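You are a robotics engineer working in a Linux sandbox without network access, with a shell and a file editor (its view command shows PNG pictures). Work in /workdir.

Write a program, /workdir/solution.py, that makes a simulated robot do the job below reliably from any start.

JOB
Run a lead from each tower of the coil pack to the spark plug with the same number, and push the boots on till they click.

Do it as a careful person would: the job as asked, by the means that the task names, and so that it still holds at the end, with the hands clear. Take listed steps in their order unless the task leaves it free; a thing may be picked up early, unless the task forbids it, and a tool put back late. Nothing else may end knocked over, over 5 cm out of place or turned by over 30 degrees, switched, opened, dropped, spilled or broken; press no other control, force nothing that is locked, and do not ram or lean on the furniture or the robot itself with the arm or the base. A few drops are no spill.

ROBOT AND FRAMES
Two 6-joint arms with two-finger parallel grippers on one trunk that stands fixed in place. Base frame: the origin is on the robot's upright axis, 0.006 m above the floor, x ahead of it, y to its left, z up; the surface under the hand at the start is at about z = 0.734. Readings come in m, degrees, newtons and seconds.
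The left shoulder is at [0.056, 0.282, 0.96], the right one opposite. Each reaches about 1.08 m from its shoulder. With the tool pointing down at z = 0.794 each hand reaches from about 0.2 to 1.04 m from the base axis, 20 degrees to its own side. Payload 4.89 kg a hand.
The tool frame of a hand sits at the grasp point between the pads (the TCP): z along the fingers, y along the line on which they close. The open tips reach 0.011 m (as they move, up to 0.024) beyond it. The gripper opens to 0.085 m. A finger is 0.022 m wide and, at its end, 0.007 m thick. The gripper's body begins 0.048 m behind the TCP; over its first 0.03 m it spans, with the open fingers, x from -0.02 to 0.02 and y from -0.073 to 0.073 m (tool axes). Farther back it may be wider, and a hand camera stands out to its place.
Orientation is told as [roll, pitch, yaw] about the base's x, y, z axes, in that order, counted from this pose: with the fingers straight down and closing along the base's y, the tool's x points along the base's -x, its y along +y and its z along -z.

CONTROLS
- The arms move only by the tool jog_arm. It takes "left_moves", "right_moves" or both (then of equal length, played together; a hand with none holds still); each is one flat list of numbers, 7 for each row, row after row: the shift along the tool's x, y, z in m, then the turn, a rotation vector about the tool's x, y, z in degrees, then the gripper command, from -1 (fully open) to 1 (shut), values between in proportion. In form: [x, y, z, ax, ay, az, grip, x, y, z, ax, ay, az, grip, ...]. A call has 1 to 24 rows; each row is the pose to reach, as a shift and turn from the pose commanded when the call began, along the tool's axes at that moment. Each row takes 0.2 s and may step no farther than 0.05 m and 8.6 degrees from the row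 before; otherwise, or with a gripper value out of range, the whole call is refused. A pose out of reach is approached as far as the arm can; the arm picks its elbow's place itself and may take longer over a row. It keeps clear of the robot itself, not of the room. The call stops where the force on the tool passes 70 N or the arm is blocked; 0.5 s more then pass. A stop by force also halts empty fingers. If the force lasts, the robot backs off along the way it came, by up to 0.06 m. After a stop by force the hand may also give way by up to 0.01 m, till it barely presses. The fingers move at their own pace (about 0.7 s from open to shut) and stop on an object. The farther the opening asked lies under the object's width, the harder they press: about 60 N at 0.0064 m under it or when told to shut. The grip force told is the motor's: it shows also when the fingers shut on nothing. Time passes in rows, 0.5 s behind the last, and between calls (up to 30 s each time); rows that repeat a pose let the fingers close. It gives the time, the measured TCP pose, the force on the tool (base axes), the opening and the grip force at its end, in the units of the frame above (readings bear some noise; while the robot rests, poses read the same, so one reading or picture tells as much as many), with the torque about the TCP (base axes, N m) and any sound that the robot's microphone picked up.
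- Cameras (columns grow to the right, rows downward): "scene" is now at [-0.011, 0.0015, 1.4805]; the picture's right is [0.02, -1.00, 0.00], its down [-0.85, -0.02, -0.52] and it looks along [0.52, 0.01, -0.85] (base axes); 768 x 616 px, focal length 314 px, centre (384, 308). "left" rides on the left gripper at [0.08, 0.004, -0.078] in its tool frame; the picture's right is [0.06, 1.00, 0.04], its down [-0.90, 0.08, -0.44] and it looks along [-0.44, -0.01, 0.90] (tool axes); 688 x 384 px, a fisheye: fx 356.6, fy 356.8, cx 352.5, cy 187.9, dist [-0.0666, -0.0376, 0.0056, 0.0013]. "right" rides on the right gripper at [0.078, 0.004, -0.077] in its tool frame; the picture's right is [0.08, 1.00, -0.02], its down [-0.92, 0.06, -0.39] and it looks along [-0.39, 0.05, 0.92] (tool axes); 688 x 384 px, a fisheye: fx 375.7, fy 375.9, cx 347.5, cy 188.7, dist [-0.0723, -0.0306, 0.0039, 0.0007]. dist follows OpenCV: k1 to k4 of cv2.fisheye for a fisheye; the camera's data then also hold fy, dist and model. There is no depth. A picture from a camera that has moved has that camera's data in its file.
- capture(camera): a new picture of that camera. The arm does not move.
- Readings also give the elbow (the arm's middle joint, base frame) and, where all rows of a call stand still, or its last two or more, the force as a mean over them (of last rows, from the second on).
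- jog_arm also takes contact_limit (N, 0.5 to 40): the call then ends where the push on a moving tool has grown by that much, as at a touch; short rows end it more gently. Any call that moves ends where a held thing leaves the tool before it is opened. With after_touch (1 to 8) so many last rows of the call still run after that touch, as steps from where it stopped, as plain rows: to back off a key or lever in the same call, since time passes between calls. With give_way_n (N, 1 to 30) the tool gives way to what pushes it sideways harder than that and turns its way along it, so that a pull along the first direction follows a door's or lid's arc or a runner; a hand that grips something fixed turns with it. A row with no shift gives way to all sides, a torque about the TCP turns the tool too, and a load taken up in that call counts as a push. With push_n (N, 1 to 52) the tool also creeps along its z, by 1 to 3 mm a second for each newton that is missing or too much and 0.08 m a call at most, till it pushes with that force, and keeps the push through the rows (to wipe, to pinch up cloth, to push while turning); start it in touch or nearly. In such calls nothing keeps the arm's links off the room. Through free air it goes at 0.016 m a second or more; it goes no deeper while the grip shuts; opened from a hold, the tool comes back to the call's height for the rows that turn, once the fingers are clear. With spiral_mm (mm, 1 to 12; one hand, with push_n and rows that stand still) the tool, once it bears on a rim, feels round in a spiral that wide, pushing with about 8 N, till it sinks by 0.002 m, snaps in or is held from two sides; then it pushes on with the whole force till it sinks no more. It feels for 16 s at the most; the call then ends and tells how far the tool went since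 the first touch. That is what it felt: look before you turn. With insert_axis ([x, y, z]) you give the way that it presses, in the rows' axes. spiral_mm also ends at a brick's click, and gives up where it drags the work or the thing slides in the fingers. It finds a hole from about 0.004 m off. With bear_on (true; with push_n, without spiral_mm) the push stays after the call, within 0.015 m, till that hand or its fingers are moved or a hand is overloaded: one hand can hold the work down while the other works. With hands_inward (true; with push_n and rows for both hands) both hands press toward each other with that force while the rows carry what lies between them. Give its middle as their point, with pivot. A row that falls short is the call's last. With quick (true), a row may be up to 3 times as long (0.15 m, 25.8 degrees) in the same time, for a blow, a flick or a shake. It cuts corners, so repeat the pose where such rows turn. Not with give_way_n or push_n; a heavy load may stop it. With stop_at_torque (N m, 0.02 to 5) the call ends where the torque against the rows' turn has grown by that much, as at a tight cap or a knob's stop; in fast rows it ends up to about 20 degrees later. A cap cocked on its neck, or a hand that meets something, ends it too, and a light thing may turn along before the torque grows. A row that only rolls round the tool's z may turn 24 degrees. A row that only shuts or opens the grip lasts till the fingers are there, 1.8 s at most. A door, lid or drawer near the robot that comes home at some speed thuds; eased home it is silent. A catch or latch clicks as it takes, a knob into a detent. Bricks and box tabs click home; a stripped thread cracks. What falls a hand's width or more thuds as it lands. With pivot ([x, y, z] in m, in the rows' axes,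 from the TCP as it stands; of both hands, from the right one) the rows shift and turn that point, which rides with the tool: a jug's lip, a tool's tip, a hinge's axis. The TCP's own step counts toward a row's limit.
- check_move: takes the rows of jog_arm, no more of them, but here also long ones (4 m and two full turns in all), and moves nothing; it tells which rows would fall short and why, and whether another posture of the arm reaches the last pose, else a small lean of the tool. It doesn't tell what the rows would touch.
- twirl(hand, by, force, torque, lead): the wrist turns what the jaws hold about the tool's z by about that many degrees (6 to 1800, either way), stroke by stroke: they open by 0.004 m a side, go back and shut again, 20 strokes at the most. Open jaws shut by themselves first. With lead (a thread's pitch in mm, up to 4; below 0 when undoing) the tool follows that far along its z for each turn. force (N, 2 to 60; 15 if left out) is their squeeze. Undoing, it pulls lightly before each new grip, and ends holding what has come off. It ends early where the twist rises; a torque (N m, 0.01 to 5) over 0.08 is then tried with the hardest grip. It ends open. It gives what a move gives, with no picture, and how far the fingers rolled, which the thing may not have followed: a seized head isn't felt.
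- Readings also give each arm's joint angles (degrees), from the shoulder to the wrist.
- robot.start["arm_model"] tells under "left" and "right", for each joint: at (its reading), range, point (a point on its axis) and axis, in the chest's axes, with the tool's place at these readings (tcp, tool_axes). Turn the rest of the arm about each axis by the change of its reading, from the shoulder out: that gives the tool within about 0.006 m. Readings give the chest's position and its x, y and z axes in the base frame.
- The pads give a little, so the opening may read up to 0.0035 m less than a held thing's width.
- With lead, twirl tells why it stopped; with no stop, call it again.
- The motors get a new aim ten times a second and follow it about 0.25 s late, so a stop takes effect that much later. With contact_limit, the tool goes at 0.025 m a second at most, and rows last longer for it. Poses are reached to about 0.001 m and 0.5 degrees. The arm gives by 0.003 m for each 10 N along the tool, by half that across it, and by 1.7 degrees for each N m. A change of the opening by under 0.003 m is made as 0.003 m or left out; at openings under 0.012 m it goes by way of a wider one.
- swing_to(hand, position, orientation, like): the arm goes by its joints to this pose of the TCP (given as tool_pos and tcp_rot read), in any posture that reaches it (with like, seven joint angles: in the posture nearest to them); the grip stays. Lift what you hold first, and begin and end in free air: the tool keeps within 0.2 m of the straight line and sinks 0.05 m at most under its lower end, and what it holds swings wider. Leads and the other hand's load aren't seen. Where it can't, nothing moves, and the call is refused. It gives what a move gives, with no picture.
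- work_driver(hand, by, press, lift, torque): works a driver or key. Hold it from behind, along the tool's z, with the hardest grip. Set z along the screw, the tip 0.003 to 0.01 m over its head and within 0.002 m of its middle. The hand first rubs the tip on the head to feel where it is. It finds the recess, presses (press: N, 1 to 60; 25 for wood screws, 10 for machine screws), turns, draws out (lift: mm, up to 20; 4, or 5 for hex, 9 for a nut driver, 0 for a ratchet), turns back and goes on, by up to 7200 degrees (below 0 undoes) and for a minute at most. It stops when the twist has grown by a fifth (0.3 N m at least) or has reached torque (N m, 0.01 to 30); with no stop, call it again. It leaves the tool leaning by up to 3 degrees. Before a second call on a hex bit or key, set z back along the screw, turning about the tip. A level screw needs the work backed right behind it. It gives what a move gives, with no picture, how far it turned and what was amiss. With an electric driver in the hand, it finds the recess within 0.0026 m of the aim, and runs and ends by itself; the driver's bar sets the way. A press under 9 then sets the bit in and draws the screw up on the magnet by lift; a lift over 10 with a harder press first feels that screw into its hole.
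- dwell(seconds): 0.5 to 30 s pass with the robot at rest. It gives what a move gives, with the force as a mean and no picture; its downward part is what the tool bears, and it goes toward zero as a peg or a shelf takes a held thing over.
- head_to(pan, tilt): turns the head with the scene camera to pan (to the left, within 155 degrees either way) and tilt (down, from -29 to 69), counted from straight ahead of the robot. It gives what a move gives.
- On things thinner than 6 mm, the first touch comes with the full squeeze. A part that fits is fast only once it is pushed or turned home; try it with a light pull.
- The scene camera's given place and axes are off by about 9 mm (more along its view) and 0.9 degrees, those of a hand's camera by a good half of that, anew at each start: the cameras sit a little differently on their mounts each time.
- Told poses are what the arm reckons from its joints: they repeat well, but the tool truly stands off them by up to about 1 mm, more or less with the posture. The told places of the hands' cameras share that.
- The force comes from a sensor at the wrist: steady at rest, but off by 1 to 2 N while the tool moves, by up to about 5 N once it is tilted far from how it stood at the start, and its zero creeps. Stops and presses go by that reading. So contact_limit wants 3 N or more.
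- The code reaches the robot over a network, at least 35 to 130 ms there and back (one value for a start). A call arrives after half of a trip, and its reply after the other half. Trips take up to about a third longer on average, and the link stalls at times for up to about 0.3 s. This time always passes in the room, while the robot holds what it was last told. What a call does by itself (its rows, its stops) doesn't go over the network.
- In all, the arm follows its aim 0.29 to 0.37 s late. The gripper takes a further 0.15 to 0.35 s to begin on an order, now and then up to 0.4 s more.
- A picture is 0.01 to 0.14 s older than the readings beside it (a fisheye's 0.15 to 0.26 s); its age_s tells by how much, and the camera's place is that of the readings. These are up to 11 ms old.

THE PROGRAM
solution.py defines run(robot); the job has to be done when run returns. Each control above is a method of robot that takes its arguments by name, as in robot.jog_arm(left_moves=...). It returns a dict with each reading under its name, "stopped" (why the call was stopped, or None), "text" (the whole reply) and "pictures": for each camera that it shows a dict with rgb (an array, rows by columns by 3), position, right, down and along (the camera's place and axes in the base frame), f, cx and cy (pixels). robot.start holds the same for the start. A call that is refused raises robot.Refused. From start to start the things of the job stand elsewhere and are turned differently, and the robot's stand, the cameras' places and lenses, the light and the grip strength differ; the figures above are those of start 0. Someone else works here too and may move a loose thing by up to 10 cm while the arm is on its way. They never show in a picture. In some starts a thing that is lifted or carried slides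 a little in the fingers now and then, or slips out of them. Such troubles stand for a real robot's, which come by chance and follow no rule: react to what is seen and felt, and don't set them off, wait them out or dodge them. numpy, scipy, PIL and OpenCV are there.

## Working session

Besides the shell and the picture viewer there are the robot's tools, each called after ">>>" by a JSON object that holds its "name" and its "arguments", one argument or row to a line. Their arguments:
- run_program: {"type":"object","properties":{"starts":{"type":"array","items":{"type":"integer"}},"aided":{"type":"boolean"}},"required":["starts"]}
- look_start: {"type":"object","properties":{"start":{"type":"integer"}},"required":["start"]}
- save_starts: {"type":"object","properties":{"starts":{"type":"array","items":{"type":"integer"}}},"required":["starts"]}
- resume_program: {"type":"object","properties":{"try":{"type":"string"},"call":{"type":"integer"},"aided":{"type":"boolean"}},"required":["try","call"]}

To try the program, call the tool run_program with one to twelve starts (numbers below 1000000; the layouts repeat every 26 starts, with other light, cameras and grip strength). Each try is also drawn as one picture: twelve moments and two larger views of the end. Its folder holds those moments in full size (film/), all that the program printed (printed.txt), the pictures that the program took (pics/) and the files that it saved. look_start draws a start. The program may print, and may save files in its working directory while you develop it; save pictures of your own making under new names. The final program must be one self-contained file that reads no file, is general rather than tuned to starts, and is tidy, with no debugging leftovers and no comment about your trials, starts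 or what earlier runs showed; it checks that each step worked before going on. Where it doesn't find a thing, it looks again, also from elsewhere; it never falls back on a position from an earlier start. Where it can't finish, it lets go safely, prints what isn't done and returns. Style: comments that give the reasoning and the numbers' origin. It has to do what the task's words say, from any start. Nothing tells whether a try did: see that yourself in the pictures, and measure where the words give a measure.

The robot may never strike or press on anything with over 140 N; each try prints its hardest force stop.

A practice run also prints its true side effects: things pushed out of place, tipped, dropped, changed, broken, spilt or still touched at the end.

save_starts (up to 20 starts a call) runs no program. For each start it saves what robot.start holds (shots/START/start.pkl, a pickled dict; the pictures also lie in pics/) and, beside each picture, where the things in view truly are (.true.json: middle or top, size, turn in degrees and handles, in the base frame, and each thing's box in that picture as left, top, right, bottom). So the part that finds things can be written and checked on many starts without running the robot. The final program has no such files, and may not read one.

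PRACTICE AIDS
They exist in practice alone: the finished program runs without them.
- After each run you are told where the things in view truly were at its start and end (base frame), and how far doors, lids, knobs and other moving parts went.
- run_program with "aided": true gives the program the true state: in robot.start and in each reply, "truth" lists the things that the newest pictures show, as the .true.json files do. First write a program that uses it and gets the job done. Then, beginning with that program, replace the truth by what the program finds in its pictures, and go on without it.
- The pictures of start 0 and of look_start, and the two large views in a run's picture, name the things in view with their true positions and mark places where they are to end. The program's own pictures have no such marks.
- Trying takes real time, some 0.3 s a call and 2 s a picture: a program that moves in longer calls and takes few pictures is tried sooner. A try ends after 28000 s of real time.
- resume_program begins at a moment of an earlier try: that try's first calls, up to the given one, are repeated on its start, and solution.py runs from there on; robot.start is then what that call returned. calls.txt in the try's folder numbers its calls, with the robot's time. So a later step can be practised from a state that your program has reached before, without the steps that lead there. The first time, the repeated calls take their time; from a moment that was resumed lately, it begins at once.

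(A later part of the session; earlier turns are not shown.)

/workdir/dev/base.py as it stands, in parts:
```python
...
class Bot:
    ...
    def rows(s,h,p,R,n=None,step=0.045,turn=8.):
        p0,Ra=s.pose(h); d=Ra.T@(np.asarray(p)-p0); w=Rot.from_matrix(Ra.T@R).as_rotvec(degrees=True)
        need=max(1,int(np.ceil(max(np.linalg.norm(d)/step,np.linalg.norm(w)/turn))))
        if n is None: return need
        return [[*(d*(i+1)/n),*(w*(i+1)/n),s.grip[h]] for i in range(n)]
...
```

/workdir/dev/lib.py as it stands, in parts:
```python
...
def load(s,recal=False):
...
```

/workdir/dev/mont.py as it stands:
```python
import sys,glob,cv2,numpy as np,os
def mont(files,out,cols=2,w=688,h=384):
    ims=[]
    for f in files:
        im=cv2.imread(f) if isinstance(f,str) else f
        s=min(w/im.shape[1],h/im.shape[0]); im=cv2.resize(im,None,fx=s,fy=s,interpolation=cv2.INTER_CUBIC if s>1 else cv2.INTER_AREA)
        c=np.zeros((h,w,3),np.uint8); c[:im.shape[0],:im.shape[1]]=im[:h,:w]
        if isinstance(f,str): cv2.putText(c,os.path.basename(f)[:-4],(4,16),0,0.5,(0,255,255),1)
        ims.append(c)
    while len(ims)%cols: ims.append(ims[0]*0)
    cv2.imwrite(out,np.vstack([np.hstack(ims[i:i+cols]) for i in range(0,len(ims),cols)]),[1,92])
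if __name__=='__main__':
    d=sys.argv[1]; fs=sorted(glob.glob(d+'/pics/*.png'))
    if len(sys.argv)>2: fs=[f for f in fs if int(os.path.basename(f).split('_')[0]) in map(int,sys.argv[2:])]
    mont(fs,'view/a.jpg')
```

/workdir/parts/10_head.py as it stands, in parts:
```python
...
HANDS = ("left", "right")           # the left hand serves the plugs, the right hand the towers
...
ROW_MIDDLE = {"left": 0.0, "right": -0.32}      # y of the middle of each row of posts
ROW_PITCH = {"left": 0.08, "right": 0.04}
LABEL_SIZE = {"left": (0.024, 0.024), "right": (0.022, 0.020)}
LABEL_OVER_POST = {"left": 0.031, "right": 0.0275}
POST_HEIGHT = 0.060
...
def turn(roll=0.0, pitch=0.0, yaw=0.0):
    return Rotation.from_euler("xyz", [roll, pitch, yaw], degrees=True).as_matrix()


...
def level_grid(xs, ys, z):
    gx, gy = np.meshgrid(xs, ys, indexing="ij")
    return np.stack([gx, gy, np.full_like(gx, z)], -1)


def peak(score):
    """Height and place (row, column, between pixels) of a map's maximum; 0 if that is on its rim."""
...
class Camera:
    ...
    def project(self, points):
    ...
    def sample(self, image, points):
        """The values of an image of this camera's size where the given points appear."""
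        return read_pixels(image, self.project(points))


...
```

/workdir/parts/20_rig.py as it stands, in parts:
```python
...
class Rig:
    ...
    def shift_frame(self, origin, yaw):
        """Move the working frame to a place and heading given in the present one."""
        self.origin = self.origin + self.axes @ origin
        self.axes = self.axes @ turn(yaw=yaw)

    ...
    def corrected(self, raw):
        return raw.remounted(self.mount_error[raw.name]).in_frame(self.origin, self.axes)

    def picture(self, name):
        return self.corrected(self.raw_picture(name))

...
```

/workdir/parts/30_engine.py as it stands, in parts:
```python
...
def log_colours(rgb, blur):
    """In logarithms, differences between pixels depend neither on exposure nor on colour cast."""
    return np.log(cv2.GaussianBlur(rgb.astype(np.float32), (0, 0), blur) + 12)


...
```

View /workdir/view/a.jpg

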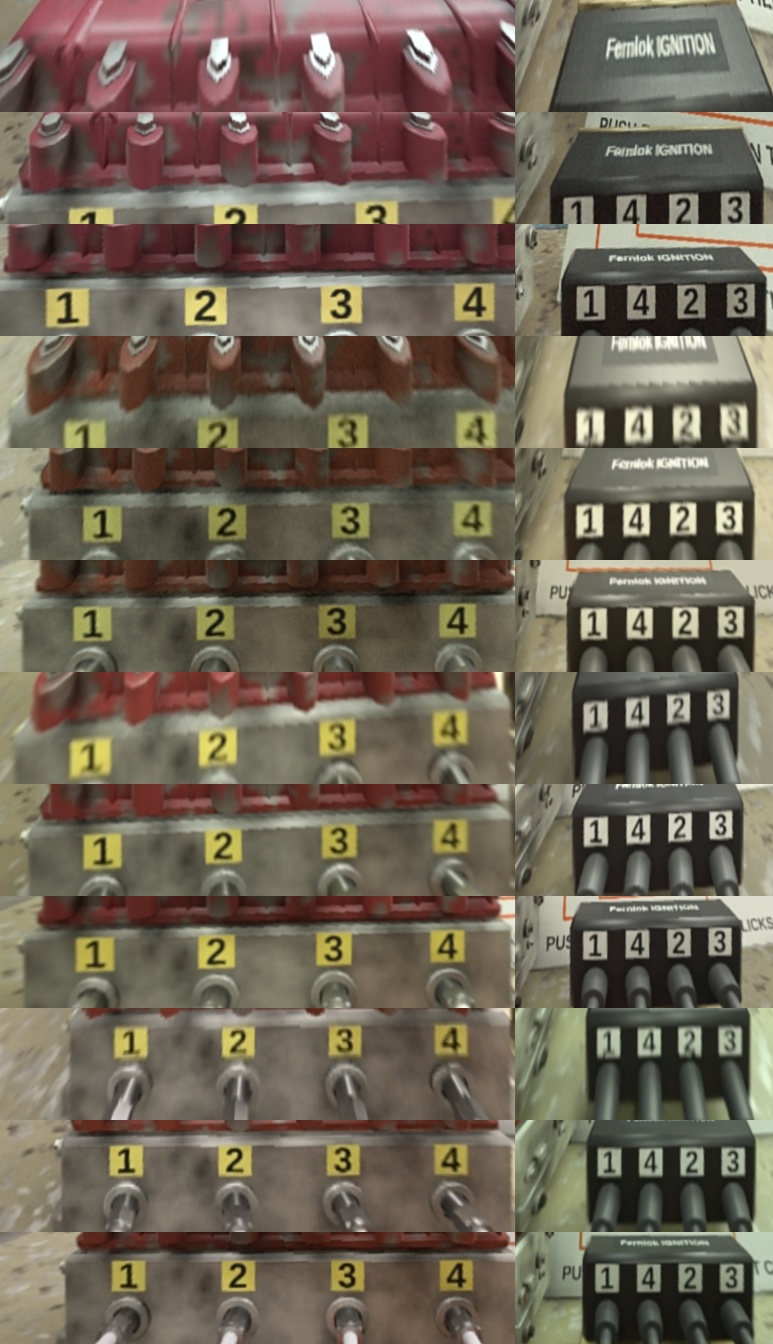

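>>> {"name": "run_program", "arguments": {
  "starts": [11,13,14,15,16,17,18,19,20,21,22,23],
  "aided": true
}}

```text
start 11: the program ran to its end; ended at 42 s after 47 calls; force stops 0; side effects: none; picture: runs/012_start11/film.png
truly, at the start (base frame, m): plug lead middle [0.45, -0.073, 0.741]; lead boot middle [0.396, 0.174, 0.746], turned 24.0 degrees; lead boot middle [0.448, -0.335, 0.745], turned 178.0 degrees; plug lead middle [0.493, -0.165, 0.741]; lead boot middle [0.524, 0.096, 0.745], turned -14.0 degrees; lead boot middle [0.525, -0.427, 0.745], turned 178.0 degrees; plug lead middle [0.621, 0.073, 0.741]; lead boot middle [0.561, 0.333, 0.745], turned -168.0 degrees; lead boot middle [0.679, -0.186, 0.745], turned 15.0 degrees; plug lead middle [0.586, 0.067, 0.744]; lead boot middle [0.642, 0.244, 0.745], turned -25.0 degrees; lead boot middle [0.553, -0.115, 0.745], turned 177.0 degrees; lead chart middle [1.0, -0.315, 0.871], turned -81.0 degrees
truly, at the end (base frame, m): plug lead middle [0.45, -0.073, 0.741]; lead boot middle [0.396, 0.174, 0.746], turned 24.0 degrees; lead boot middle [0.448, -0.335, 0.745], turned 178.0 degrees; plug lead middle [0.493, -0.165, 0.741]; lead boot middle [0.524, 0.096, 0.745], turned -14.0 degrees; lead boot middle [0.525, -0.427, 0.745], turned 178.0 degrees; plug lead middle [0.621, 0.073, 0.741]; lead boot middle [0.561, 0.333, 0.745], turned -168.0 degrees; lead boot middle [0.679, -0.186, 0.745], turned 15.0 degrees; plug lead middle [0.586, 0.067, 0.744]; lead boot middle [0.553, -0.115, 0.745], turned 177.0 degrees
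0.70303893 [0.7   0.072 0.74 ] 8
8164 0.7363 0.736 77 11

start 13: the program ran to its end; ended at 40 s after 47 calls; force stops 0; side effects: none; picture: runs/012_start13/film.png
truly, at the start (base frame, m): plug lead middle [0.38, -0.011, 0.753]; lead boot middle [0.486, 0.229, 0.757], turned -34.0 degrees; lead boot middle [0.362, -0.269, 0.757], turned -166.0 degrees; plug lead middle [0.477, -0.213, 0.753]; lead boot middle [0.481, 0.054, 0.757], turned 179.0 degrees; lead boot middle [0.473, -0.48, 0.757], turned 0.0 degrees; plug lead middle [0.624, -0.019, 0.753]; lead boot middle [0.682, 0.242, 0.757], turned 157.0 degrees; lead boot middle [0.586, -0.283, 0.757], turned -5.0 degrees; plug lead middle [0.54, -0.156, 0.753]; lead boot middle [0.54, 0.03, 0.757], turned 0.0 degrees; lead boot middle [0.544, -0.343, 0.757], turned 178.0 degrees; lead chart middle [0.814, -0.476, 0.881], turned -113.0 degrees
truly, at the end (base frame, m): plug lead middle [0.38, -0.011, 0.753]; lead boot middle [0.486, 0.229, 0.757], turned -34.0 degrees; lead boot middle [0.362, -0.269, 0.757], turned -166.0 degrees; plug lead middle [0.477, -0.213, 0.753]; lead boot middle [0.481, 0.054, 0.757], turned 179.0 degrees; lead boot middle [0.473, -0.48, 0.757], turned 0.0 degrees; plug lead middle [0.624, -0.019, 0.753]; lead boot middle [0.682, 0.242, 0.757], turned 157.0 degrees; lead boot middle [0.586, -0.283, 0.757], turned -5.0 degrees; plug lead middle [0.54, -0.156, 0.753]; lead boot middle [0.54, 0.03, 0.757], turned 0.0 degrees; lead boot middle [0.544, -0.343, 0.757], turned 178.0 degrees
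0.6181945 [0.692 0.012 0.74 ] -6
7665 0.7477 0.748 69 12

start 14: the program ran to its end; ended at 42 s after 47 calls; force stops 0; side effects: none; picture: runs/012_start14/film.png
truly, at the start (base frame, m): plug lead middle [0.599, 0.097, 0.745]; lead boot middle [0.633, 0.361, 0.75], turned 172.0 degrees; lead boot middle [0.565, -0.168, 0.75], turned -5.0 degrees; plug lead middle [0.628, -0.033, 0.745]; lead boot middle [0.65, 0.232, 0.75], turned 174.0 degrees; lead boot middle [0.595, -0.297, 0.75], turned 171.0 degrees; plug lead middle [0.712, -0.008, 0.745]; lead boot middle [0.73, 0.253, 0.75], turned -175.0 degrees; lead boot middle [0.625, -0.257, 0.75], turned -27.0 degrees; plug lead middle [0.802, -0.058, 0.745]; lead boot middle [0.837, 0.126, 0.75], turned -3.0 degrees; lead boot middle [0.768, -0.241, 0.75], turned 10.0 degrees
truly, at the end (base frame, m): plug lead middle [0.599, 0.097, 0.745]; lead boot middle [0.633, 0.361, 0.75], turned 172.0 degrees; lead boot middle [0.565, -0.168, 0.75], turned -5.0 degrees; plug lead middle [0.628, -0.033, 0.745]; lead boot middle [0.65, 0.232, 0.75], turned 174.0 degrees; lead boot middle [0.595, -0.297, 0.75], turned 171.0 degrees; plug lead middle [0.712, -0.008, 0.745]; lead boot middle [0.73, 0.253, 0.75], turned -175.0 degrees; lead boot middle [0.625, -0.257, 0.75], turned -27.0 degrees; plug lead middle [0.802, -0.058, 0.745]; lead boot middle [0.837, 0.126, 0.75], turned -3.0 degrees; lead boot middle [0.768, -0.241, 0.75], turned 10.0 degrees
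0.6064596 [0.84  0.048 0.74 ] -2
7649 0.7402 0.74 72 12

start 15: the program ran to its end; ended at 44 s after 47 calls; force stops 0; side effects: none; picture: runs/012_start15/film.png
truly, at the start (base frame, m): plug lead middle [0.521, -0.067, 0.745]; lead boot middle [0.489, 0.197, 0.749], turned -173.0 degrees; lead boot middle [0.552, -0.332, 0.749], turned 6.0 degrees; plug lead middle [0.601, -0.185, 0.745]; lead boot middle [0.579, 0.079, 0.749], turned -169.0 degrees; lead boot middle [0.591, -0.451, 0.749], turned -5.0 degrees; plug lead middle [0.63, -0.023, 0.745]; lead boot middle [0.611, 0.243, 0.749], turned -176.0 degrees; lead boot middle [0.646, -0.289, 0.749], turned 4.0 degrees; plug lead middle [0.678, -0.146, 0.745]; lead boot middle [0.699, 0.036, 0.749], turned -11.0 degrees; lead boot middle [0.696, -0.328, 0.749], turned -170.0 degrees
truly, at the end (base frame, m): plug lead middle [0.521, -0.067, 0.745]; lead boot middle [0.489, 0.197, 0.749], turned -173.0 degrees; lead boot middle [0.552, -0.332, 0.749], turned 6.0 degrees; plug lead middle [0.601, -0.185, 0.745]; lead boot middle [0.579, 0.079, 0.749], turned -169.0 degrees; lead boot middle [0.591, -0.451, 0.749], turned -5.0 degrees; plug lead middle [0.63, -0.023, 0.745]; lead boot middle [0.611, 0.243, 0.749], turned -176.0 degrees; lead boot middle [0.646, -0.289, 0.749], turned 4.0 degrees; plug lead middle [0.678, -0.146, 0.745]; lead boot middle [0.699, 0.036, 0.749], turned -11.0 degrees; lead boot middle [0.696, -0.328, 0.749], turned -170.0 degrees
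0.59249693 [0.784 0.068 0.74 ] 6
8707 0.7397 0.74 74 17

start 16: the program ran to its end; ended at 40 s after 47 calls; force stops 0; side effects: none; picture: runs/012_start16/film.png
truly, at the start (base frame, m): plug lead middle [0.416, 0.066, 0.751]; lead boot middle [0.467, 0.328, 0.753], turned 167.0 degrees; lead boot middle [0.38, -0.198, 0.753], turned -6.0 degrees; plug lead middle [0.421, -0.084, 0.748]; lead boot middle [0.411, 0.181, 0.753], turned 177.0 degrees; lead boot middle [0.421, -0.345, 0.753], turned 163.0 degrees; plug lead middle [0.536, 0.061, 0.748]; lead boot middle [0.513, 0.322, 0.753], turned -165.0 degrees; lead boot middle [0.485, -0.196, 0.753], turned -20.0 degrees; plug lead middle [0.616, 0.091, 0.749]; lead boot middle [0.569, 0.271, 0.753], turned -161.0 degrees; lead boot middle [0.616, -0.09, 0.753], turned -27.0 degrees; lead chart middle [0.944, -0.319, 0.867], turned -83.0 degrees
truly, at the end (base frame, m): plug lead middle [0.416, 0.066, 0.751]; lead boot middle [0.467, 0.328, 0.753], turned 167.0 degrees; lead boot middle [0.38, -0.198, 0.753], turned -6.0 degrees; plug lead middle [0.421, -0.084, 0.748]; lead boot middle [0.411, 0.181, 0.753], turned 177.0 degrees; lead boot middle [0.421, -0.345, 0.753], turned 163.0 degrees; plug lead middle [0.536, 0.061, 0.748]; lead boot middle [0.485, -0.196, 0.753], turned -20.0 degrees; plug lead middle [0.616, 0.091, 0.749]; lead boot middle [0.569, 0.271, 0.753], turned -161.0 degrees; lead boot middle [0.616, -0.09, 0.753], turned -27.0 degrees
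0.54897505 [0.636 0.096 0.74 ] 6
6471 0.7434 0.743 72 14

start 17: the program ran to its end; ended at 41 s after 47 calls; force stops 0; side effects: none; picture: runs/012_start17/film.png
truly, at the start (base frame, m): plug lead middle [0.651, 0.008, 0.737]; lead boot middle [0.603, 0.251, 0.741], turned -152.0 degrees; lead boot middle [0.552, -0.217, 0.741], turned -46.0 degrees; plug lead middle [0.69, -0.175, 0.737]; lead boot middle [0.731, 0.087, 0.741], turned 171.0 degrees; lead boot middle [0.649, -0.437, 0.741], turned -8.0 degrees; plug lead middle [0.745, -0.068, 0.737]; lead boot middle [0.74, 0.195, 0.741], turned -162.0 degrees; lead boot middle [0.719, -0.331, 0.741], turned -7.0 degrees; plug lead middle [0.752, -0.111, 0.741]; lead boot middle [0.787, 0.069, 0.741], turned 167.0 degrees; lead boot middle [0.754, -0.294, 0.742], turned 2.0 degrees
truly, at the end (base frame, m): plug lead middle [0.651, 0.008, 0.737]; lead boot middle [0.603, 0.251, 0.741], turned -152.0 degrees; lead boot middle [0.552, -0.217, 0.741], turned -46.0 degrees; plug lead middle [0.69, -0.175, 0.737]; lead boot middle [0.731, 0.087, 0.741], turned 171.0 degrees; lead boot middle [0.649, -0.437, 0.741], turned -8.0 degrees; plug lead middle [0.745, -0.068, 0.737]; lead boot middle [0.719, -0.331, 0.741], turned -7.0 degrees; plug lead middle [0.752, -0.111, 0.741]; lead boot middle [0.787, 0.069, 0.741], turned 167.0 degrees; lead boot middle [0.754, -0.294, 0.742], turned 2.0 degrees
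0.71541053 [0.772 0.06  0.74 ] 2
8330 0.7323 0.732 70 13

start 18: the program ran to its end; ended at 42 s after 47 calls; force stops 0; side effects: none; picture: runs/012_start18/film.png
truly, at the start (base frame, m): plug lead middle [0.385, -0.04, 0.74]; lead boot middle [0.448, 0.216, 0.744], turned 151.0 degrees; lead boot middle [0.377, -0.305, 0.744], turned -175.0 degrees; plug lead middle [0.446, -0.151, 0.74]; lead boot middle [0.472, 0.115, 0.744], turned 173.0 degrees; lead boot middle [0.399, -0.412, 0.744], turned -18.0 degrees; plug lead middle [0.546, -0.277, 0.74]; lead boot middle [0.488, -0.032, 0.744], turned -151.0 degrees; lead boot middle [0.465, -0.513, 0.744], turned -40.0 degrees; plug lead middle [0.614, -0.105, 0.741]; lead boot middle [0.62, 0.082, 0.745], turned 160.0 degrees; lead boot middle [0.634, -0.291, 0.745], turned 16.0 degrees
truly, at the end (base frame, m): plug lead middle [0.385, -0.04, 0.74]; lead boot middle [0.448, 0.216, 0.744], turned 151.0 degrees; lead boot middle [0.377, -0.305, 0.744], turned -175.0 degrees; plug lead middle [0.446, -0.151, 0.74]; lead boot middle [0.472, 0.115, 0.744], turned 173.0 degrees; lead boot middle [0.399, -0.412, 0.744], turned -18.0 degrees; plug lead middle [0.546, -0.277, 0.74]; lead boot middle [0.488, -0.032, 0.744], turned -151.0 degrees; lead boot middle [0.465, -0.513, 0.744], turned -40.0 degrees; plug lead middle [0.614, -0.105, 0.741]; lead boot middle [0.634, -0.291, 0.745], turned 16.0 degrees
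0.72915334 [ 0.656 -0.068  0.74 ] -6
7688 0.7353 0.735 66 13

start 19: the program ran to its end; ended at 40 s after 47 calls; force stops 0; side effects: none; picture: runs/012_start19/film.png
truly, at the start (base frame, m): plug lead middle [0.431, 0.041, 0.753]; lead boot middle [0.397, 0.301, 0.757], turned -156.0 degrees; lead boot middle [0.398, -0.221, 0.757], turned -15.0 degrees; plug lead middle [0.502, -0.046, 0.755]; lead boot middle [0.531, 0.217, 0.758], turned -166.0 degrees; lead boot middle [0.448, -0.284, 0.757], turned -67.0 degrees; plug lead middle [0.488, 0.078, 0.757]; lead boot middle [0.464, 0.344, 0.757], turned -174.0 degrees; lead boot middle [0.513, -0.187, 0.758], turned -20.0 degrees; plug lead middle [0.476, 0.029, 0.756]; lead boot middle [0.37, 0.177, 0.758], turned 38.0 degrees; lead boot middle [0.554, -0.134, 0.757], turned -151.0 degrees
truly, at the end (base frame, m): plug lead middle [0.431, 0.041, 0.753]; lead boot middle [0.397, 0.301, 0.757], turned -156.0 degrees; lead boot middle [0.398, -0.221, 0.757], turned -15.0 degrees; plug lead middle [0.502, -0.046, 0.755]; lead boot middle [0.448, -0.284, 0.757], turned -67.0 degrees; plug lead middle [0.488, 0.078, 0.757]; lead boot middle [0.464, 0.344, 0.757], turned -174.0 degrees; lead boot middle [0.513, -0.187, 0.758], turned -20.0 degrees; plug lead middle [0.476, 0.029, 0.756]; lead boot middle [0.37, 0.177, 0.758], turned 38.0 degrees; lead boot middle [0.554, -0.134, 0.757], turned -151.0 degrees
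0.63917464 [0.66  0.088 0.74 ] 6
7353 0.7479 0.747 66 11

start 20: the program ran to its end; ended at 38 s after 47 calls; force stops 0; side effects: none; picture: runs/012_start20/film.png
truly, at the start (base frame, m): plug lead middle [0.424, 0.003, 0.752]; lead boot middle [0.357, 0.259, 0.757], turned -161.0 degrees; lead boot middle [0.456, -0.261, 0.757], turned 3.0 degrees; plug lead middle [0.468, 0.036, 0.752]; lead boot middle [0.4, 0.293, 0.757], turned -165.0 degrees; lead boot middle [0.538, -0.22, 0.757], turned 14.0 degrees; plug lead middle [0.595, -0.007, 0.752]; lead boot middle [0.508, 0.244, 0.757], turned -161.0 degrees; lead boot middle [0.681, -0.259, 0.757], turned 17.0 degrees; plug lead middle [0.493, 0.021, 0.752]; lead boot middle [0.444, 0.199, 0.757], turned 11.0 degrees; lead boot middle [0.572, -0.146, 0.757], turned 34.0 degrees
truly, at the end (base frame, m): plug lead middle [0.424, 0.003, 0.752]; lead boot middle [0.357, 0.259, 0.757], turned -161.0 degrees; lead boot middle [0.456, -0.261, 0.757], turned 3.0 degrees; plug lead middle [0.468, 0.036, 0.752]; lead boot middle [0.4, 0.293, 0.757], turned -165.0 degrees; lead boot middle [0.538, -0.22, 0.757], turned 14.0 degrees; plug lead middle [0.595, -0.007, 0.752]; lead boot middle [0.508, 0.244, 0.757], turned -161.0 degrees; lead boot middle [0.681, -0.259, 0.757], turned 17.0 degrees; plug lead middle [0.493, 0.021, 0.752]; lead boot middle [0.444, 0.199, 0.757], turned 11.0 degrees; lead boot middle [0.572, -0.146, 0.757], turned 34.0 degrees
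0.6492304 [0.692 0.104 0.74 ] 12
6960 0.7472 0.747 72 11

start 21: the program ran to its end; ended at 37 s after 47 calls; force stops 0; side effects: none; picture: runs/012_start21/film.png
truly, at the start (base frame, m): plug lead middle [0.478, 0.092, 0.74]; lead boot middle [0.492, 0.352, 0.745], turned 36.0 degrees; lead boot middle [0.409, -0.165, 0.745], turned -16.0 degrees; plug lead middle [0.375, -0.008, 0.74]; lead boot middle [0.482, 0.235, 0.745], turned -30.0 degrees; lead boot middle [0.294, -0.262, 0.745], turned 162.0 degrees; plug lead middle [0.602, -0.015, 0.74]; lead boot middle [0.603, 0.249, 0.745], turned -172.0 degrees; lead boot middle [0.538, -0.271, 0.745], turned -22.0 degrees; plug lead middle [0.503, -0.106, 0.74]; lead boot middle [0.578, 0.064, 0.745], turned -30.0 degrees; lead boot middle [0.469, -0.288, 0.745], turned 176.0 degrees; lead chart middle [0.797, -0.438, 0.871], turned -107.0 degrees
truly, at the end (base frame, m): plug lead middle [0.478, 0.092, 0.74]; lead boot middle [0.492, 0.352, 0.745], turned 36.0 degrees; lead boot middle [0.409, -0.165, 0.745], turned -16.0 degrees; plug lead middle [0.375, -0.008, 0.74]; lead boot middle [0.482, 0.235, 0.745], turned -30.0 degrees; lead boot middle [0.294, -0.262, 0.745], turned 162.0 degrees; plug lead middle [0.602, -0.015, 0.74]; lead boot middle [0.603, 0.249, 0.745], turned -172.0 degrees; lead boot middle [0.538, -0.271, 0.745], turned -22.0 degrees; plug lead middle [0.503, -0.106, 0.74]; lead boot middle [0.578, 0.064, 0.745], turned -30.0 degrees; lead boot middle [0.469, -0.288, 0.745], turned 176.0 degrees
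0.35749665 [0.724 0.084 0.74 ] -12
6888 0.7348 0.735 62 14

start 22: the program ran to its end; ended at 38 s after 47 calls; force stops 0; side effects: none; picture: runs/012_start22/film.png
truly, at the start (base frame, m): plug lead middle [0.29, 0.179, 0.751]; lead boot middle [0.327, 0.432, 0.756], turned -27.0 degrees; lead boot middle [0.362, -0.068, 0.756], turned -151.0 degrees; plug lead middle [0.401, 0.026, 0.752]; lead boot middle [0.356, 0.287, 0.756], turned -165.0 degrees; lead boot middle [0.4, -0.239, 0.756], turned -6.0 degrees; plug lead middle [0.451, 0.026, 0.752]; lead boot middle [0.432, 0.288, 0.756], turned -3.0 degrees; lead boot middle [0.53, -0.226, 0.756], turned -159.0 degrees; plug lead middle [0.423, 0.188, 0.756]; lead boot middle [0.414, 0.369, 0.756], turned -20.0 degrees; lead boot middle [0.477, 0.011, 0.758], turned -137.0 degrees; lead chart middle [0.86, -0.256, 0.885], turned -86.0 degrees
truly, at the end (base frame, m): plug lead middle [0.29, 0.179, 0.751]; lead boot middle [0.327, 0.432, 0.756], turned -27.0 degrees; lead boot middle [0.362, -0.068, 0.756], turned -151.0 degrees; plug lead middle [0.401, 0.026, 0.752]; lead boot middle [0.356, 0.287, 0.756], turned -165.0 degrees; lead boot middle [0.4, -0.239, 0.756], turned -6.0 degrees; plug lead middle [0.451, 0.026, 0.752]; lead boot middle [0.432, 0.288, 0.756], turned -3.0 degrees; lead boot middle [0.53, -0.226, 0.756], turned -159.0 degrees; plug lead middle [0.423, 0.188, 0.756]; lead boot middle [0.414, 0.369, 0.756], turned -20.0 degrees; lead boot middle [0.477, 0.011, 0.758], turned -137.0 degrees
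0.62787545 [0.612 0.18  0.74 ] 6
7005 0.7471 0.7464999999999999 62 11

start 23: the program ran to its end; ended at 39 s after 47 calls; force stops 0; side effects: none; picture: runs/012_start23/film.png
truly, at the start (base frame, m): plug lead middle [0.333, -0.067, 0.741]; lead boot middle [0.346, 0.197, 0.745], turned -19.0 degrees; lead boot middle [0.302, -0.328, 0.745], turned -18.0 degrees; plug lead middle [0.494, -0.132, 0.741]; lead boot middle [0.421, 0.119, 0.745], turned -163.0 degrees; lead boot middle [0.492, -0.39, 0.745], turned -15.0 degrees; plug lead middle [0.372, 0.025, 0.746]; lead boot middle [0.467, 0.235, 0.745], turned -178.0 degrees; lead boot middle [0.384, -0.221, 0.746], turned 13.0 degrees; plug lead middle [0.462, -0.137, 0.742]; lead boot middle [0.506, 0.036, 0.746], turned 180.0 degrees; lead boot middle [0.421, -0.315, 0.745], turned -14.0 degrees; lead chart middle [0.78, -0.402, 0.863], turned -102.0 degrees
truly, at the end (base frame, m): plug lead middle [0.333, -0.067, 0.741]; lead boot middle [0.346, 0.197, 0.745], turned -19.0 degrees; lead boot middle [0.302, -0.328, 0.745], turned -18.0 degrees; plug lead middle [0.494, -0.132, 0.741]; lead boot middle [0.421, 0.119, 0.745], turned -163.0 degrees; lead boot middle [0.492, -0.39, 0.745], turned -15.0 degrees; plug lead middle [0.372, 0.025, 0.746]; lead boot middle [0.467, 0.235, 0.745], turned -178.0 degrees; lead boot middle [0.384, -0.221, 0.746], turned 13.0 degrees; plug lead middle [0.462, -0.137, 0.742]; lead boot middle [0.506, 0.036, 0.746], turned 180.0 degrees; lead boot middle [0.421, -0.315, 0.745], turned -14.0 degrees
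0.6554806 [0.62  0.016 0.74 ] -12
7542 0.736 0.736 72 17
```

>>> {"name": "run_program", "arguments": {
  "starts": [24],
  "aided": true
}}

```text
start 24: the program ran to its end; ended at 37 s after 47 calls; force stops 0; side effects: none; picture: runs/013_start24/film.png
truly, at the start (base frame, m): plug lead middle [0.302, 0.016, 0.744]; lead boot middle [0.321, 0.278, 0.748], turned 175.0 degrees; lead boot middle [0.27, -0.247, 0.748], turned 169.0 degrees; plug lead middle [0.353, -0.145, 0.744]; lead boot middle [0.392, 0.115, 0.748], turned -22.0 degrees; lead boot middle [0.385, -0.404, 0.748], turned -162.0 degrees; plug lead middle [0.484, -0.118, 0.744]; lead boot middle [0.487, 0.148, 0.748], turned -179.0 degrees; lead boot middle [0.465, -0.383, 0.748], turned -169.0 degrees; plug lead middle [0.433, 0.072, 0.744]; lead boot middle [0.425, 0.258, 0.748], turned -9.0 degrees; lead boot middle [0.429, -0.115, 0.748], turned -3.0 degrees; lead chart middle [0.76, -0.348, 0.874], turned -101.0 degrees
truly, at the end (base frame, m): plug lead middle [0.302, 0.016, 0.744]; lead boot middle [0.321, 0.278, 0.748], turned 175.0 degrees; lead boot middle [0.27, -0.247, 0.748], turned 169.0 degrees; plug lead middle [0.353, -0.145, 0.744]; lead boot middle [0.392, 0.115, 0.748], turned -22.0 degrees; lead boot middle [0.385, -0.404, 0.748], turned -162.0 degrees; plug lead middle [0.484, -0.118, 0.744]; lead boot middle [0.487, 0.148, 0.748], turned -179.0 degrees; lead boot middle [0.465, -0.383, 0.748], turned -169.0 degrees; plug lead middle [0.433, 0.072, 0.744]; lead boot middle [0.425, 0.258, 0.748], turned -9.0 degrees; lead boot middle [0.429, -0.115, 0.748], turned -3.0 degrees
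0.6713625 [0.568 0.1   0.74 ] -2
6880 0.7391 0.739 48 7
```

```bash
cd /workdir && cat > dev/t2.py <<'EOF'
exec(open('/workdir/dev/lib.py').read())
for s in map(int,sys.argv[1:]): load(s)
EOF
(OMP_NUM_THREADS=1 python3 dev/t2.py 11 13 14 15 16 17 18 & OMP_NUM_THREADS=1 python3 dev/t2.py 19 20 21 22 23 24; wait); python3 dev/mont.py runs/012_start21 2 11 12 8; ls runs/012_start21/pics | tr '\n' ' ' | sed 's/[0-9a-z_]*json//g'
```

```text
000_left. 000_left.png 000_right. 000_right.png 000_scene. 000_scene.png 002_scene. 002_scene.png 004_left. 004_left.png 005_right. 005_right.png 008_left. 008_left.png 009_right. 009_right.png 011_left. 011_left.png 012_right. 012_right.png 014_left. 014_left.png 015_right. 015_right.png 018_left. 018_left.png 019_right. 019_right.png 021_left. 021_left.png 022_right. 022_right.png 025_left. 025_left.png 026_right. 026_right.png 028_left. 028_left.png 029_right. 029_right.png 031_left. 031_left.png 032_right. 032_right.png 035_left. 035_left.png 036_right. 036_right.png 038_left. 038_left.png 039_right. 039_right.png 041_left. 041_left.png 042_right. 042_right.png 045_left. 045_left.png 046_right. 046_right.png 048_left. 048_left.png 049_right. 049_right.png 051_left. 051_left.png 052_right. 052_right.png 
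```

View /workdir/view/a.jpg

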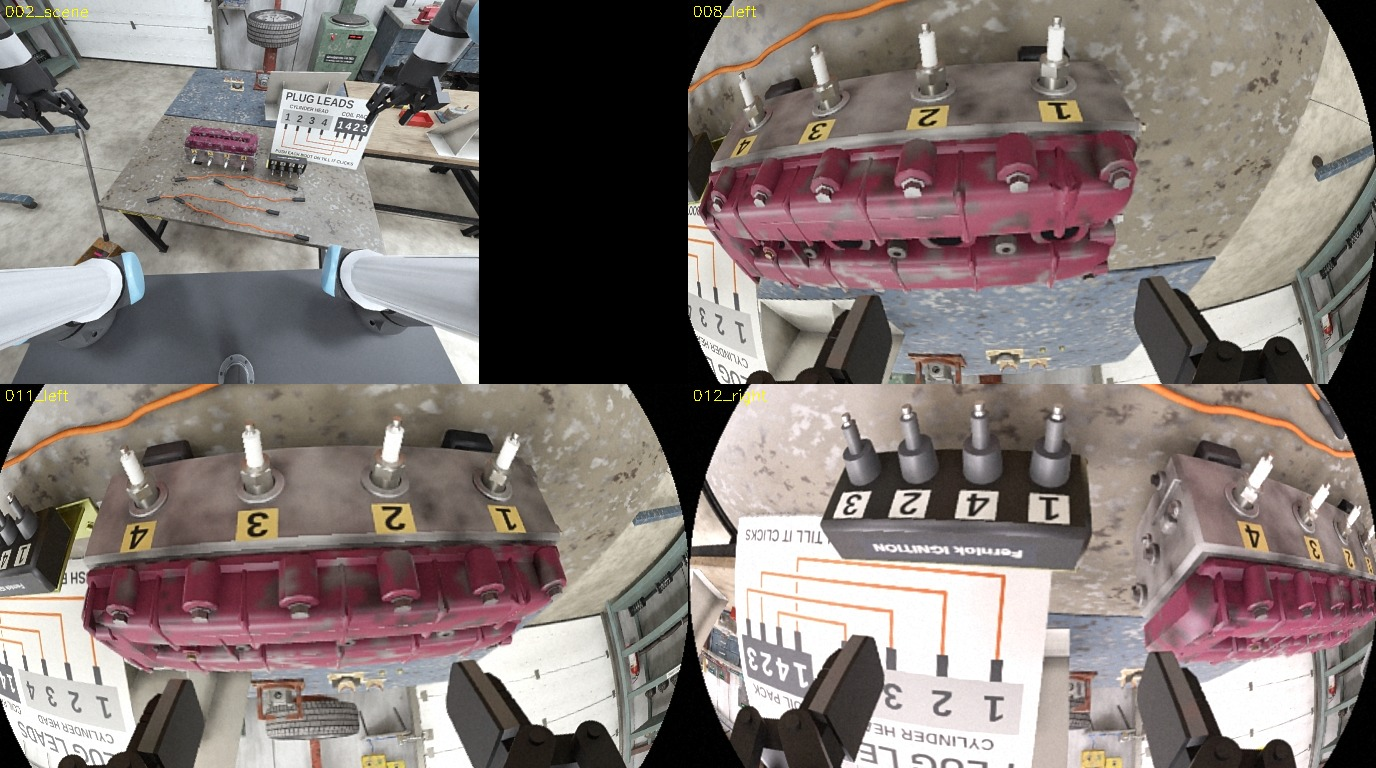

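```bash
cd /workdir && cat > parts/35_labels.py <<'EOF'
DIGITS = {1: ".##.. #.#.. ..#.. ..#.. ..#.. ..#.. #####",
          2: ".###. #...# ....# ...#. ..#.. .#... #####",
          3: ".###. #...# ....# ..##. ....# #...# .###.",
          4: "...#. ..##. .#.#. #..#. ##### ...#. ...#."}


def upright_grid(half_width, half_height, cell):
    """Offsets in a plane facing the robot, laid out as the rows and columns of a picture."""
    ups, lefts = (np.linspace(half, -half, round(2 * half / cell) + 1)
                  for half in (half_height, half_width))
    return ups[:, None, None] * Z + lefts[None, :, None] * Y


def row_of_labels(x, y, z, yaw, pitch):
    return np.array([x, y, z]) + np.outer([1.5, 0.5, -0.5, -1.5], turn(yaw=yaw)[:, 1]) * pitch


def label_images(hand, cameras):
    """Images in which the labels are bright: yellowness for the plugs, whiteness for the towers."""
    weights = np.float32([0, 1, -1] if hand == "left" else [0.1, 0.1, 0.2])
    return [log_colours(camera.rgb, 0.6) @ weights for camera in cameras]


def search_labels(hand, cameras, reach, swing):
    """The row's pose at which all four labels stand out from their surround in every picture."""
    half = np.r_[0, LABEL_SIZE[hand]] / 2
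    rim = np.array([(0, -1, -1), (0, -1, 0), (0, -1, 1), (0, 1, -1), (0, 1, 0), (0, 1, 1)])
    inner, outer = rim * (half - 0.003), rim * (half + (0, 0.004, -0.003))
    inner, outer = np.r_[inner, inner[[0, 2, 3, 5]]], np.r_[outer, (inner + 0.007 * rim * Z)[[0, 2, 3, 5]]]
    ticks = np.arange(-reach, reach, 0.003)
    shifts = level_grid(ticks, ticks, 0.0).reshape(-1, 1, 1, 3)
    images = label_images(hand, cameras)
    best = (-np.inf, None)
    for yaw in np.arange(-swing, swing + 0.1, 1.5):
        pose = np.array([0, ROW_MIDDLE[hand], POST_HEIGHT + LABEL_OVER_POST[hand], yaw,
                         ROW_PITCH[hand]])
        middles = shifts + row_of_labels(*pose)[:, None]
        score = sum(np.tanh(3 * (c.sample(image, middles + inner) - c.sample(image, middles + outer)))
                    for c, image in zip(cameras, images)).mean((1, 2))
        if score.max() > best[0]:
            best = (score.max(), pose + np.r_[shifts[score.argmax()].ravel(), 0, 0])
    return best[1]


def fit_labels(hand, cameras, pose):
    """The row's pose (x, y, z, yaw, pitch) from the labels' outlines; None if they disagree."""
    cell = 0.0005
    outside = np.max(np.abs(upright_grid(0.015, 0.015, cell)[..., 1:])
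                     - np.array(LABEL_SIZE[hand]) / 2, -1)
    outline = (-outside * np.exp(-(outside / 0.0015) ** 2)).astype(np.float32)
    window = upright_grid(0.023, 0.023, cell)
    images = label_images(hand, cameras)
    for _ in range(2):
        axes, pixels = turn(yaw=pose[3]), []
        for camera, image in zip(cameras, images):
            for middle in row_of_labels(*pose):
                score = cv2.matchTemplate(camera.sample(image, middle + window @ axes.T), outline,
                                          cv2.TM_CCOEFF)
                down, right = (peak(score)[1] - (len(score) - 1) / 2) * cell
                pixels.append(camera.project(middle - axes @ (0, right, down)))

        def misfit(guess):
            return np.ravel([c.project(row_of_labels(*guess)) for c in cameras]) - np.ravel(pixels)

        pose = least_squares(misfit, pose, loss="soft_l1", x_scale=(1, 1, 1, 300, 1)).x
    print(np.round(misfit(pose).std(),2),end=' ')
    return pose if np.percentile(np.abs(misfit(pose)), 80) < 1.5 else None


def read_numbers(hand, cameras, pose):
    """The labels' numbers from left to right; None if they can't be read."""
    glyphs = np.array([[mark == "#" for mark in rows.replace(" ", "")] for rows in DIGITS.values()])
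    box = upright_grid(*np.array(LABEL_SIZE[hand]) * (0.24, 0.36), 0.0003) @ turn(yaw=pose[3]).T
    inks = []
    for middle in row_of_labels(*pose):
        grey = sum(camera.sample(camera.rgb, middle + box).mean(-1) for camera in cameras)
        inks.append(-cv2.resize(grey, (5, 7), interpolation=cv2.INTER_AREA).ravel())
    likeness = np.corrcoef(inks, glyphs)[:4, 4:]
    labels, digits = linear_sum_assignment(-likeness)
    print(likeness[labels, digits].round(2),np.sort(likeness,1)[:,-2].max().round(2),end=' ')
    return [int(digit) + 1 for digit in digits] if likeness[labels, digits].min() > 0.4 else None


EOF
sed -i 's/"right": (0.022, 0.020)}/"right": (0.020, 0.022)}/' parts/10_head.py
cat > dev/t3.py <<'EOF'
exec(open('/workdir/dev/lib.py').read())
ims=[]
for s in range(26):
    rig,raws,truth,b=load(s); t=time.time(); print(s,end=' ')
    for j,h in enumerate(HANDS):
        cams=[rig.corrected(raws[2*k+j]) for k in range(3)]
        p0=search_labels(h,cams,*((.06,9) if j==0 else (.02,0)))
        p=fit_labels(h,cams,p0); n=read_numbers(h,cams[1:],p); print(p,n,end=' | ')
        if j==0: rig.shift_frame(p[:3]*(1,1,0),p[3]); pl=p
    pickle.dump((rig.origin,rig.axes,pl,p),open(f'cache/frame{s}.pkl','wb'))
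    print(round(time.time()-t,1))
EOF
python3 dev/t3.py
```

```text
0 0.25 [0.82 0.67 0.7  0.82] 0.49 [ 0.0076  0.0082  0.0912 -1.0848  0.0799] [1, 2, 3, 4] | 1.01 [0.82 0.71 0.52 0.62] 0.44 [ 0.0003 -0.3205  0.0877 -0.0274  0.0399] [1, 4, 2, 3] | 0.7
1 0.23 [0.86 0.7  0.7  0.82] 0.49 [-0.0366 -0.0152  0.0909  1.1789  0.08  ] [1, 2, 3, 4] | 1.09 [0.9  0.71 0.76 0.73] 0.48 [-0.0002 -0.3196  0.0874  0.0359  0.0396] [1, 4, 2, 3] | 0.7
2 0.35 [0.78 0.71 0.74 0.74] 0.48 [ 0.0164  0.0023  0.0908 -0.6167  0.0799] [1, 2, 3, 4] | 1.0 [0.68 0.71 0.66 0.81] 0.45 [ 0.0012 -0.3203  0.0872  0.0833  0.0395] [1, 4, 2, 3] | 0.6
3 0.23 [0.86 0.68 0.68 0.82] 0.46 [-0.0168 -0.0054  0.0906 -0.4382  0.0801] [1, 2, 3, 4] | 1.19 [0.76 0.75 0.74 0.72] 0.49 [-0.0003 -0.3194  0.0872  0.0224  0.0394] [1, 4, 2, 3] | 0.7
4 0.3 [0.79 0.62 0.64 0.83] 0.45 [-0.0153  0.0041  0.0907  0.1892  0.08  ] [1, 2, 3, 4] | 1.06 [0.86 0.77 0.69 0.76] 0.48 [ 0.0008 -0.3192  0.0876  0.0775  0.0396] [1, 4, 2, 3] | 0.6
5 0.28 [0.85 0.55 0.58 0.84] 0.46 [-0.0169 -0.0152  0.0915  0.7049  0.0796] [1, 2, 3, 4] | 1.16 [0.67 0.75 0.72 0.64] 0.45 [ 0.0003 -0.3196  0.088   0.1354  0.0392] [1, 4, 2, 3] | 0.7
6 0.23 [0.88 0.63 0.66 0.82] 0.48 [-0.0036  0.0103  0.0905  1.1782  0.0799] [1, 2, 3, 4] | 0.82 [0.84 0.8  0.69 0.78] 0.48 [-0.0011 -0.32    0.0886  0.016   0.0394] [1, 4, 2, 3] | 0.6
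7 0.36 [0.71 0.6  0.66 0.81] 0.45 [-0.0054  0.0136  0.0907  1.4817  0.08  ] [1, 2, 3, 4] | 1.11 [0.84 0.58 0.8  0.68] 0.46 [-0.0007 -0.3188  0.0872 -0.2615  0.0397] [1, 4, 2, 3] | 0.6
8 0.2 [0.86 0.65 0.68 0.8 ] 0.45 [-0.01   -0.0063  0.0911  1.4723  0.0799] [1, 2, 3, 4] | 1.15 Traceback (most recent call last):
  File "/workdir/dev/t3.py", line 8, in <module>
    p=fit_labels(h,cams,p0); n=read_numbers(h,cams[1:],p); print(p,n,end=' | ')
                               ~~~~~~~~~~~~^^^^^^^^^^^^^^
  File "/workdir/parts/35_labels.py", line 73, in read_numbers
    box = upright_grid(*np.array(LABEL_SIZE[hand]) * (0.24, 0.36), 0.0003) @ turn(yaw=pose[3]).T
                                                                                      ~~~~^^^
TypeError: 'NoneType' object is not subscriptable
```

```bash
cd /workdir && cat > dev/t4.py <<'EOF'
exec(open('/workdir/dev/lib.py').read())
ims=[]
for s in (0,1,6):
    rig,raws,truth,b=load(s); rig.origin,rig.axes,pl,pr=pickle.load(open(f'cache/frame{s}.pkl','rb'))
    for k in (1,2):
        c=rig.corrected(raws[2*k+1]); g=upright_grid(.09,.02,.0002)+(0,-.32,.088)
        im=c.sample(c.rgb,g); ims.append(im[...,::-1])
        G=im.mean(-1); 
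        for y0 in (150,350,550,750):
            P=G[:,y0-80:y0+80]; th=(np.percentile(P,90)+np.percentile(P,20))/2
            a=np.flatnonzero((P>th)[50:150].mean(0)>.2); bb=np.flatnonzero(((P>th)[30:165,35:125].mean(1)>.2))
            print((a.max()-a.min()+1)*.2,round((bb.max()-bb.min()+1)*.2,1),end=' | ')
        print()
cv2.imwrite('view/a.jpg',np.vstack(ims))
EOF
python3 dev/t4.py
```

```text
22.6 20.8 | 22.6 21.0 | 22.8 21.0 | 22.6 21.0 | 
22.6 20.8 | 22.400000000000002 20.8 | 22.6 24.2 | 22.400000000000002 20.8 | 
22.8 21.0 | 22.6 21.2 | 22.6 21.2 | 22.8 21.0 | 
22.400000000000002 20.8 | 22.400000000000002 20.8 | 22.6 20.8 | 22.6 20.4 | 
22.6 20.8 | 22.8 21.0 | 22.8 21.0 | 22.6 21.2 | 
22.6 20.6 | 22.400000000000002 20.4 | 22.6 23.0 | 22.6 24.0 | 
```

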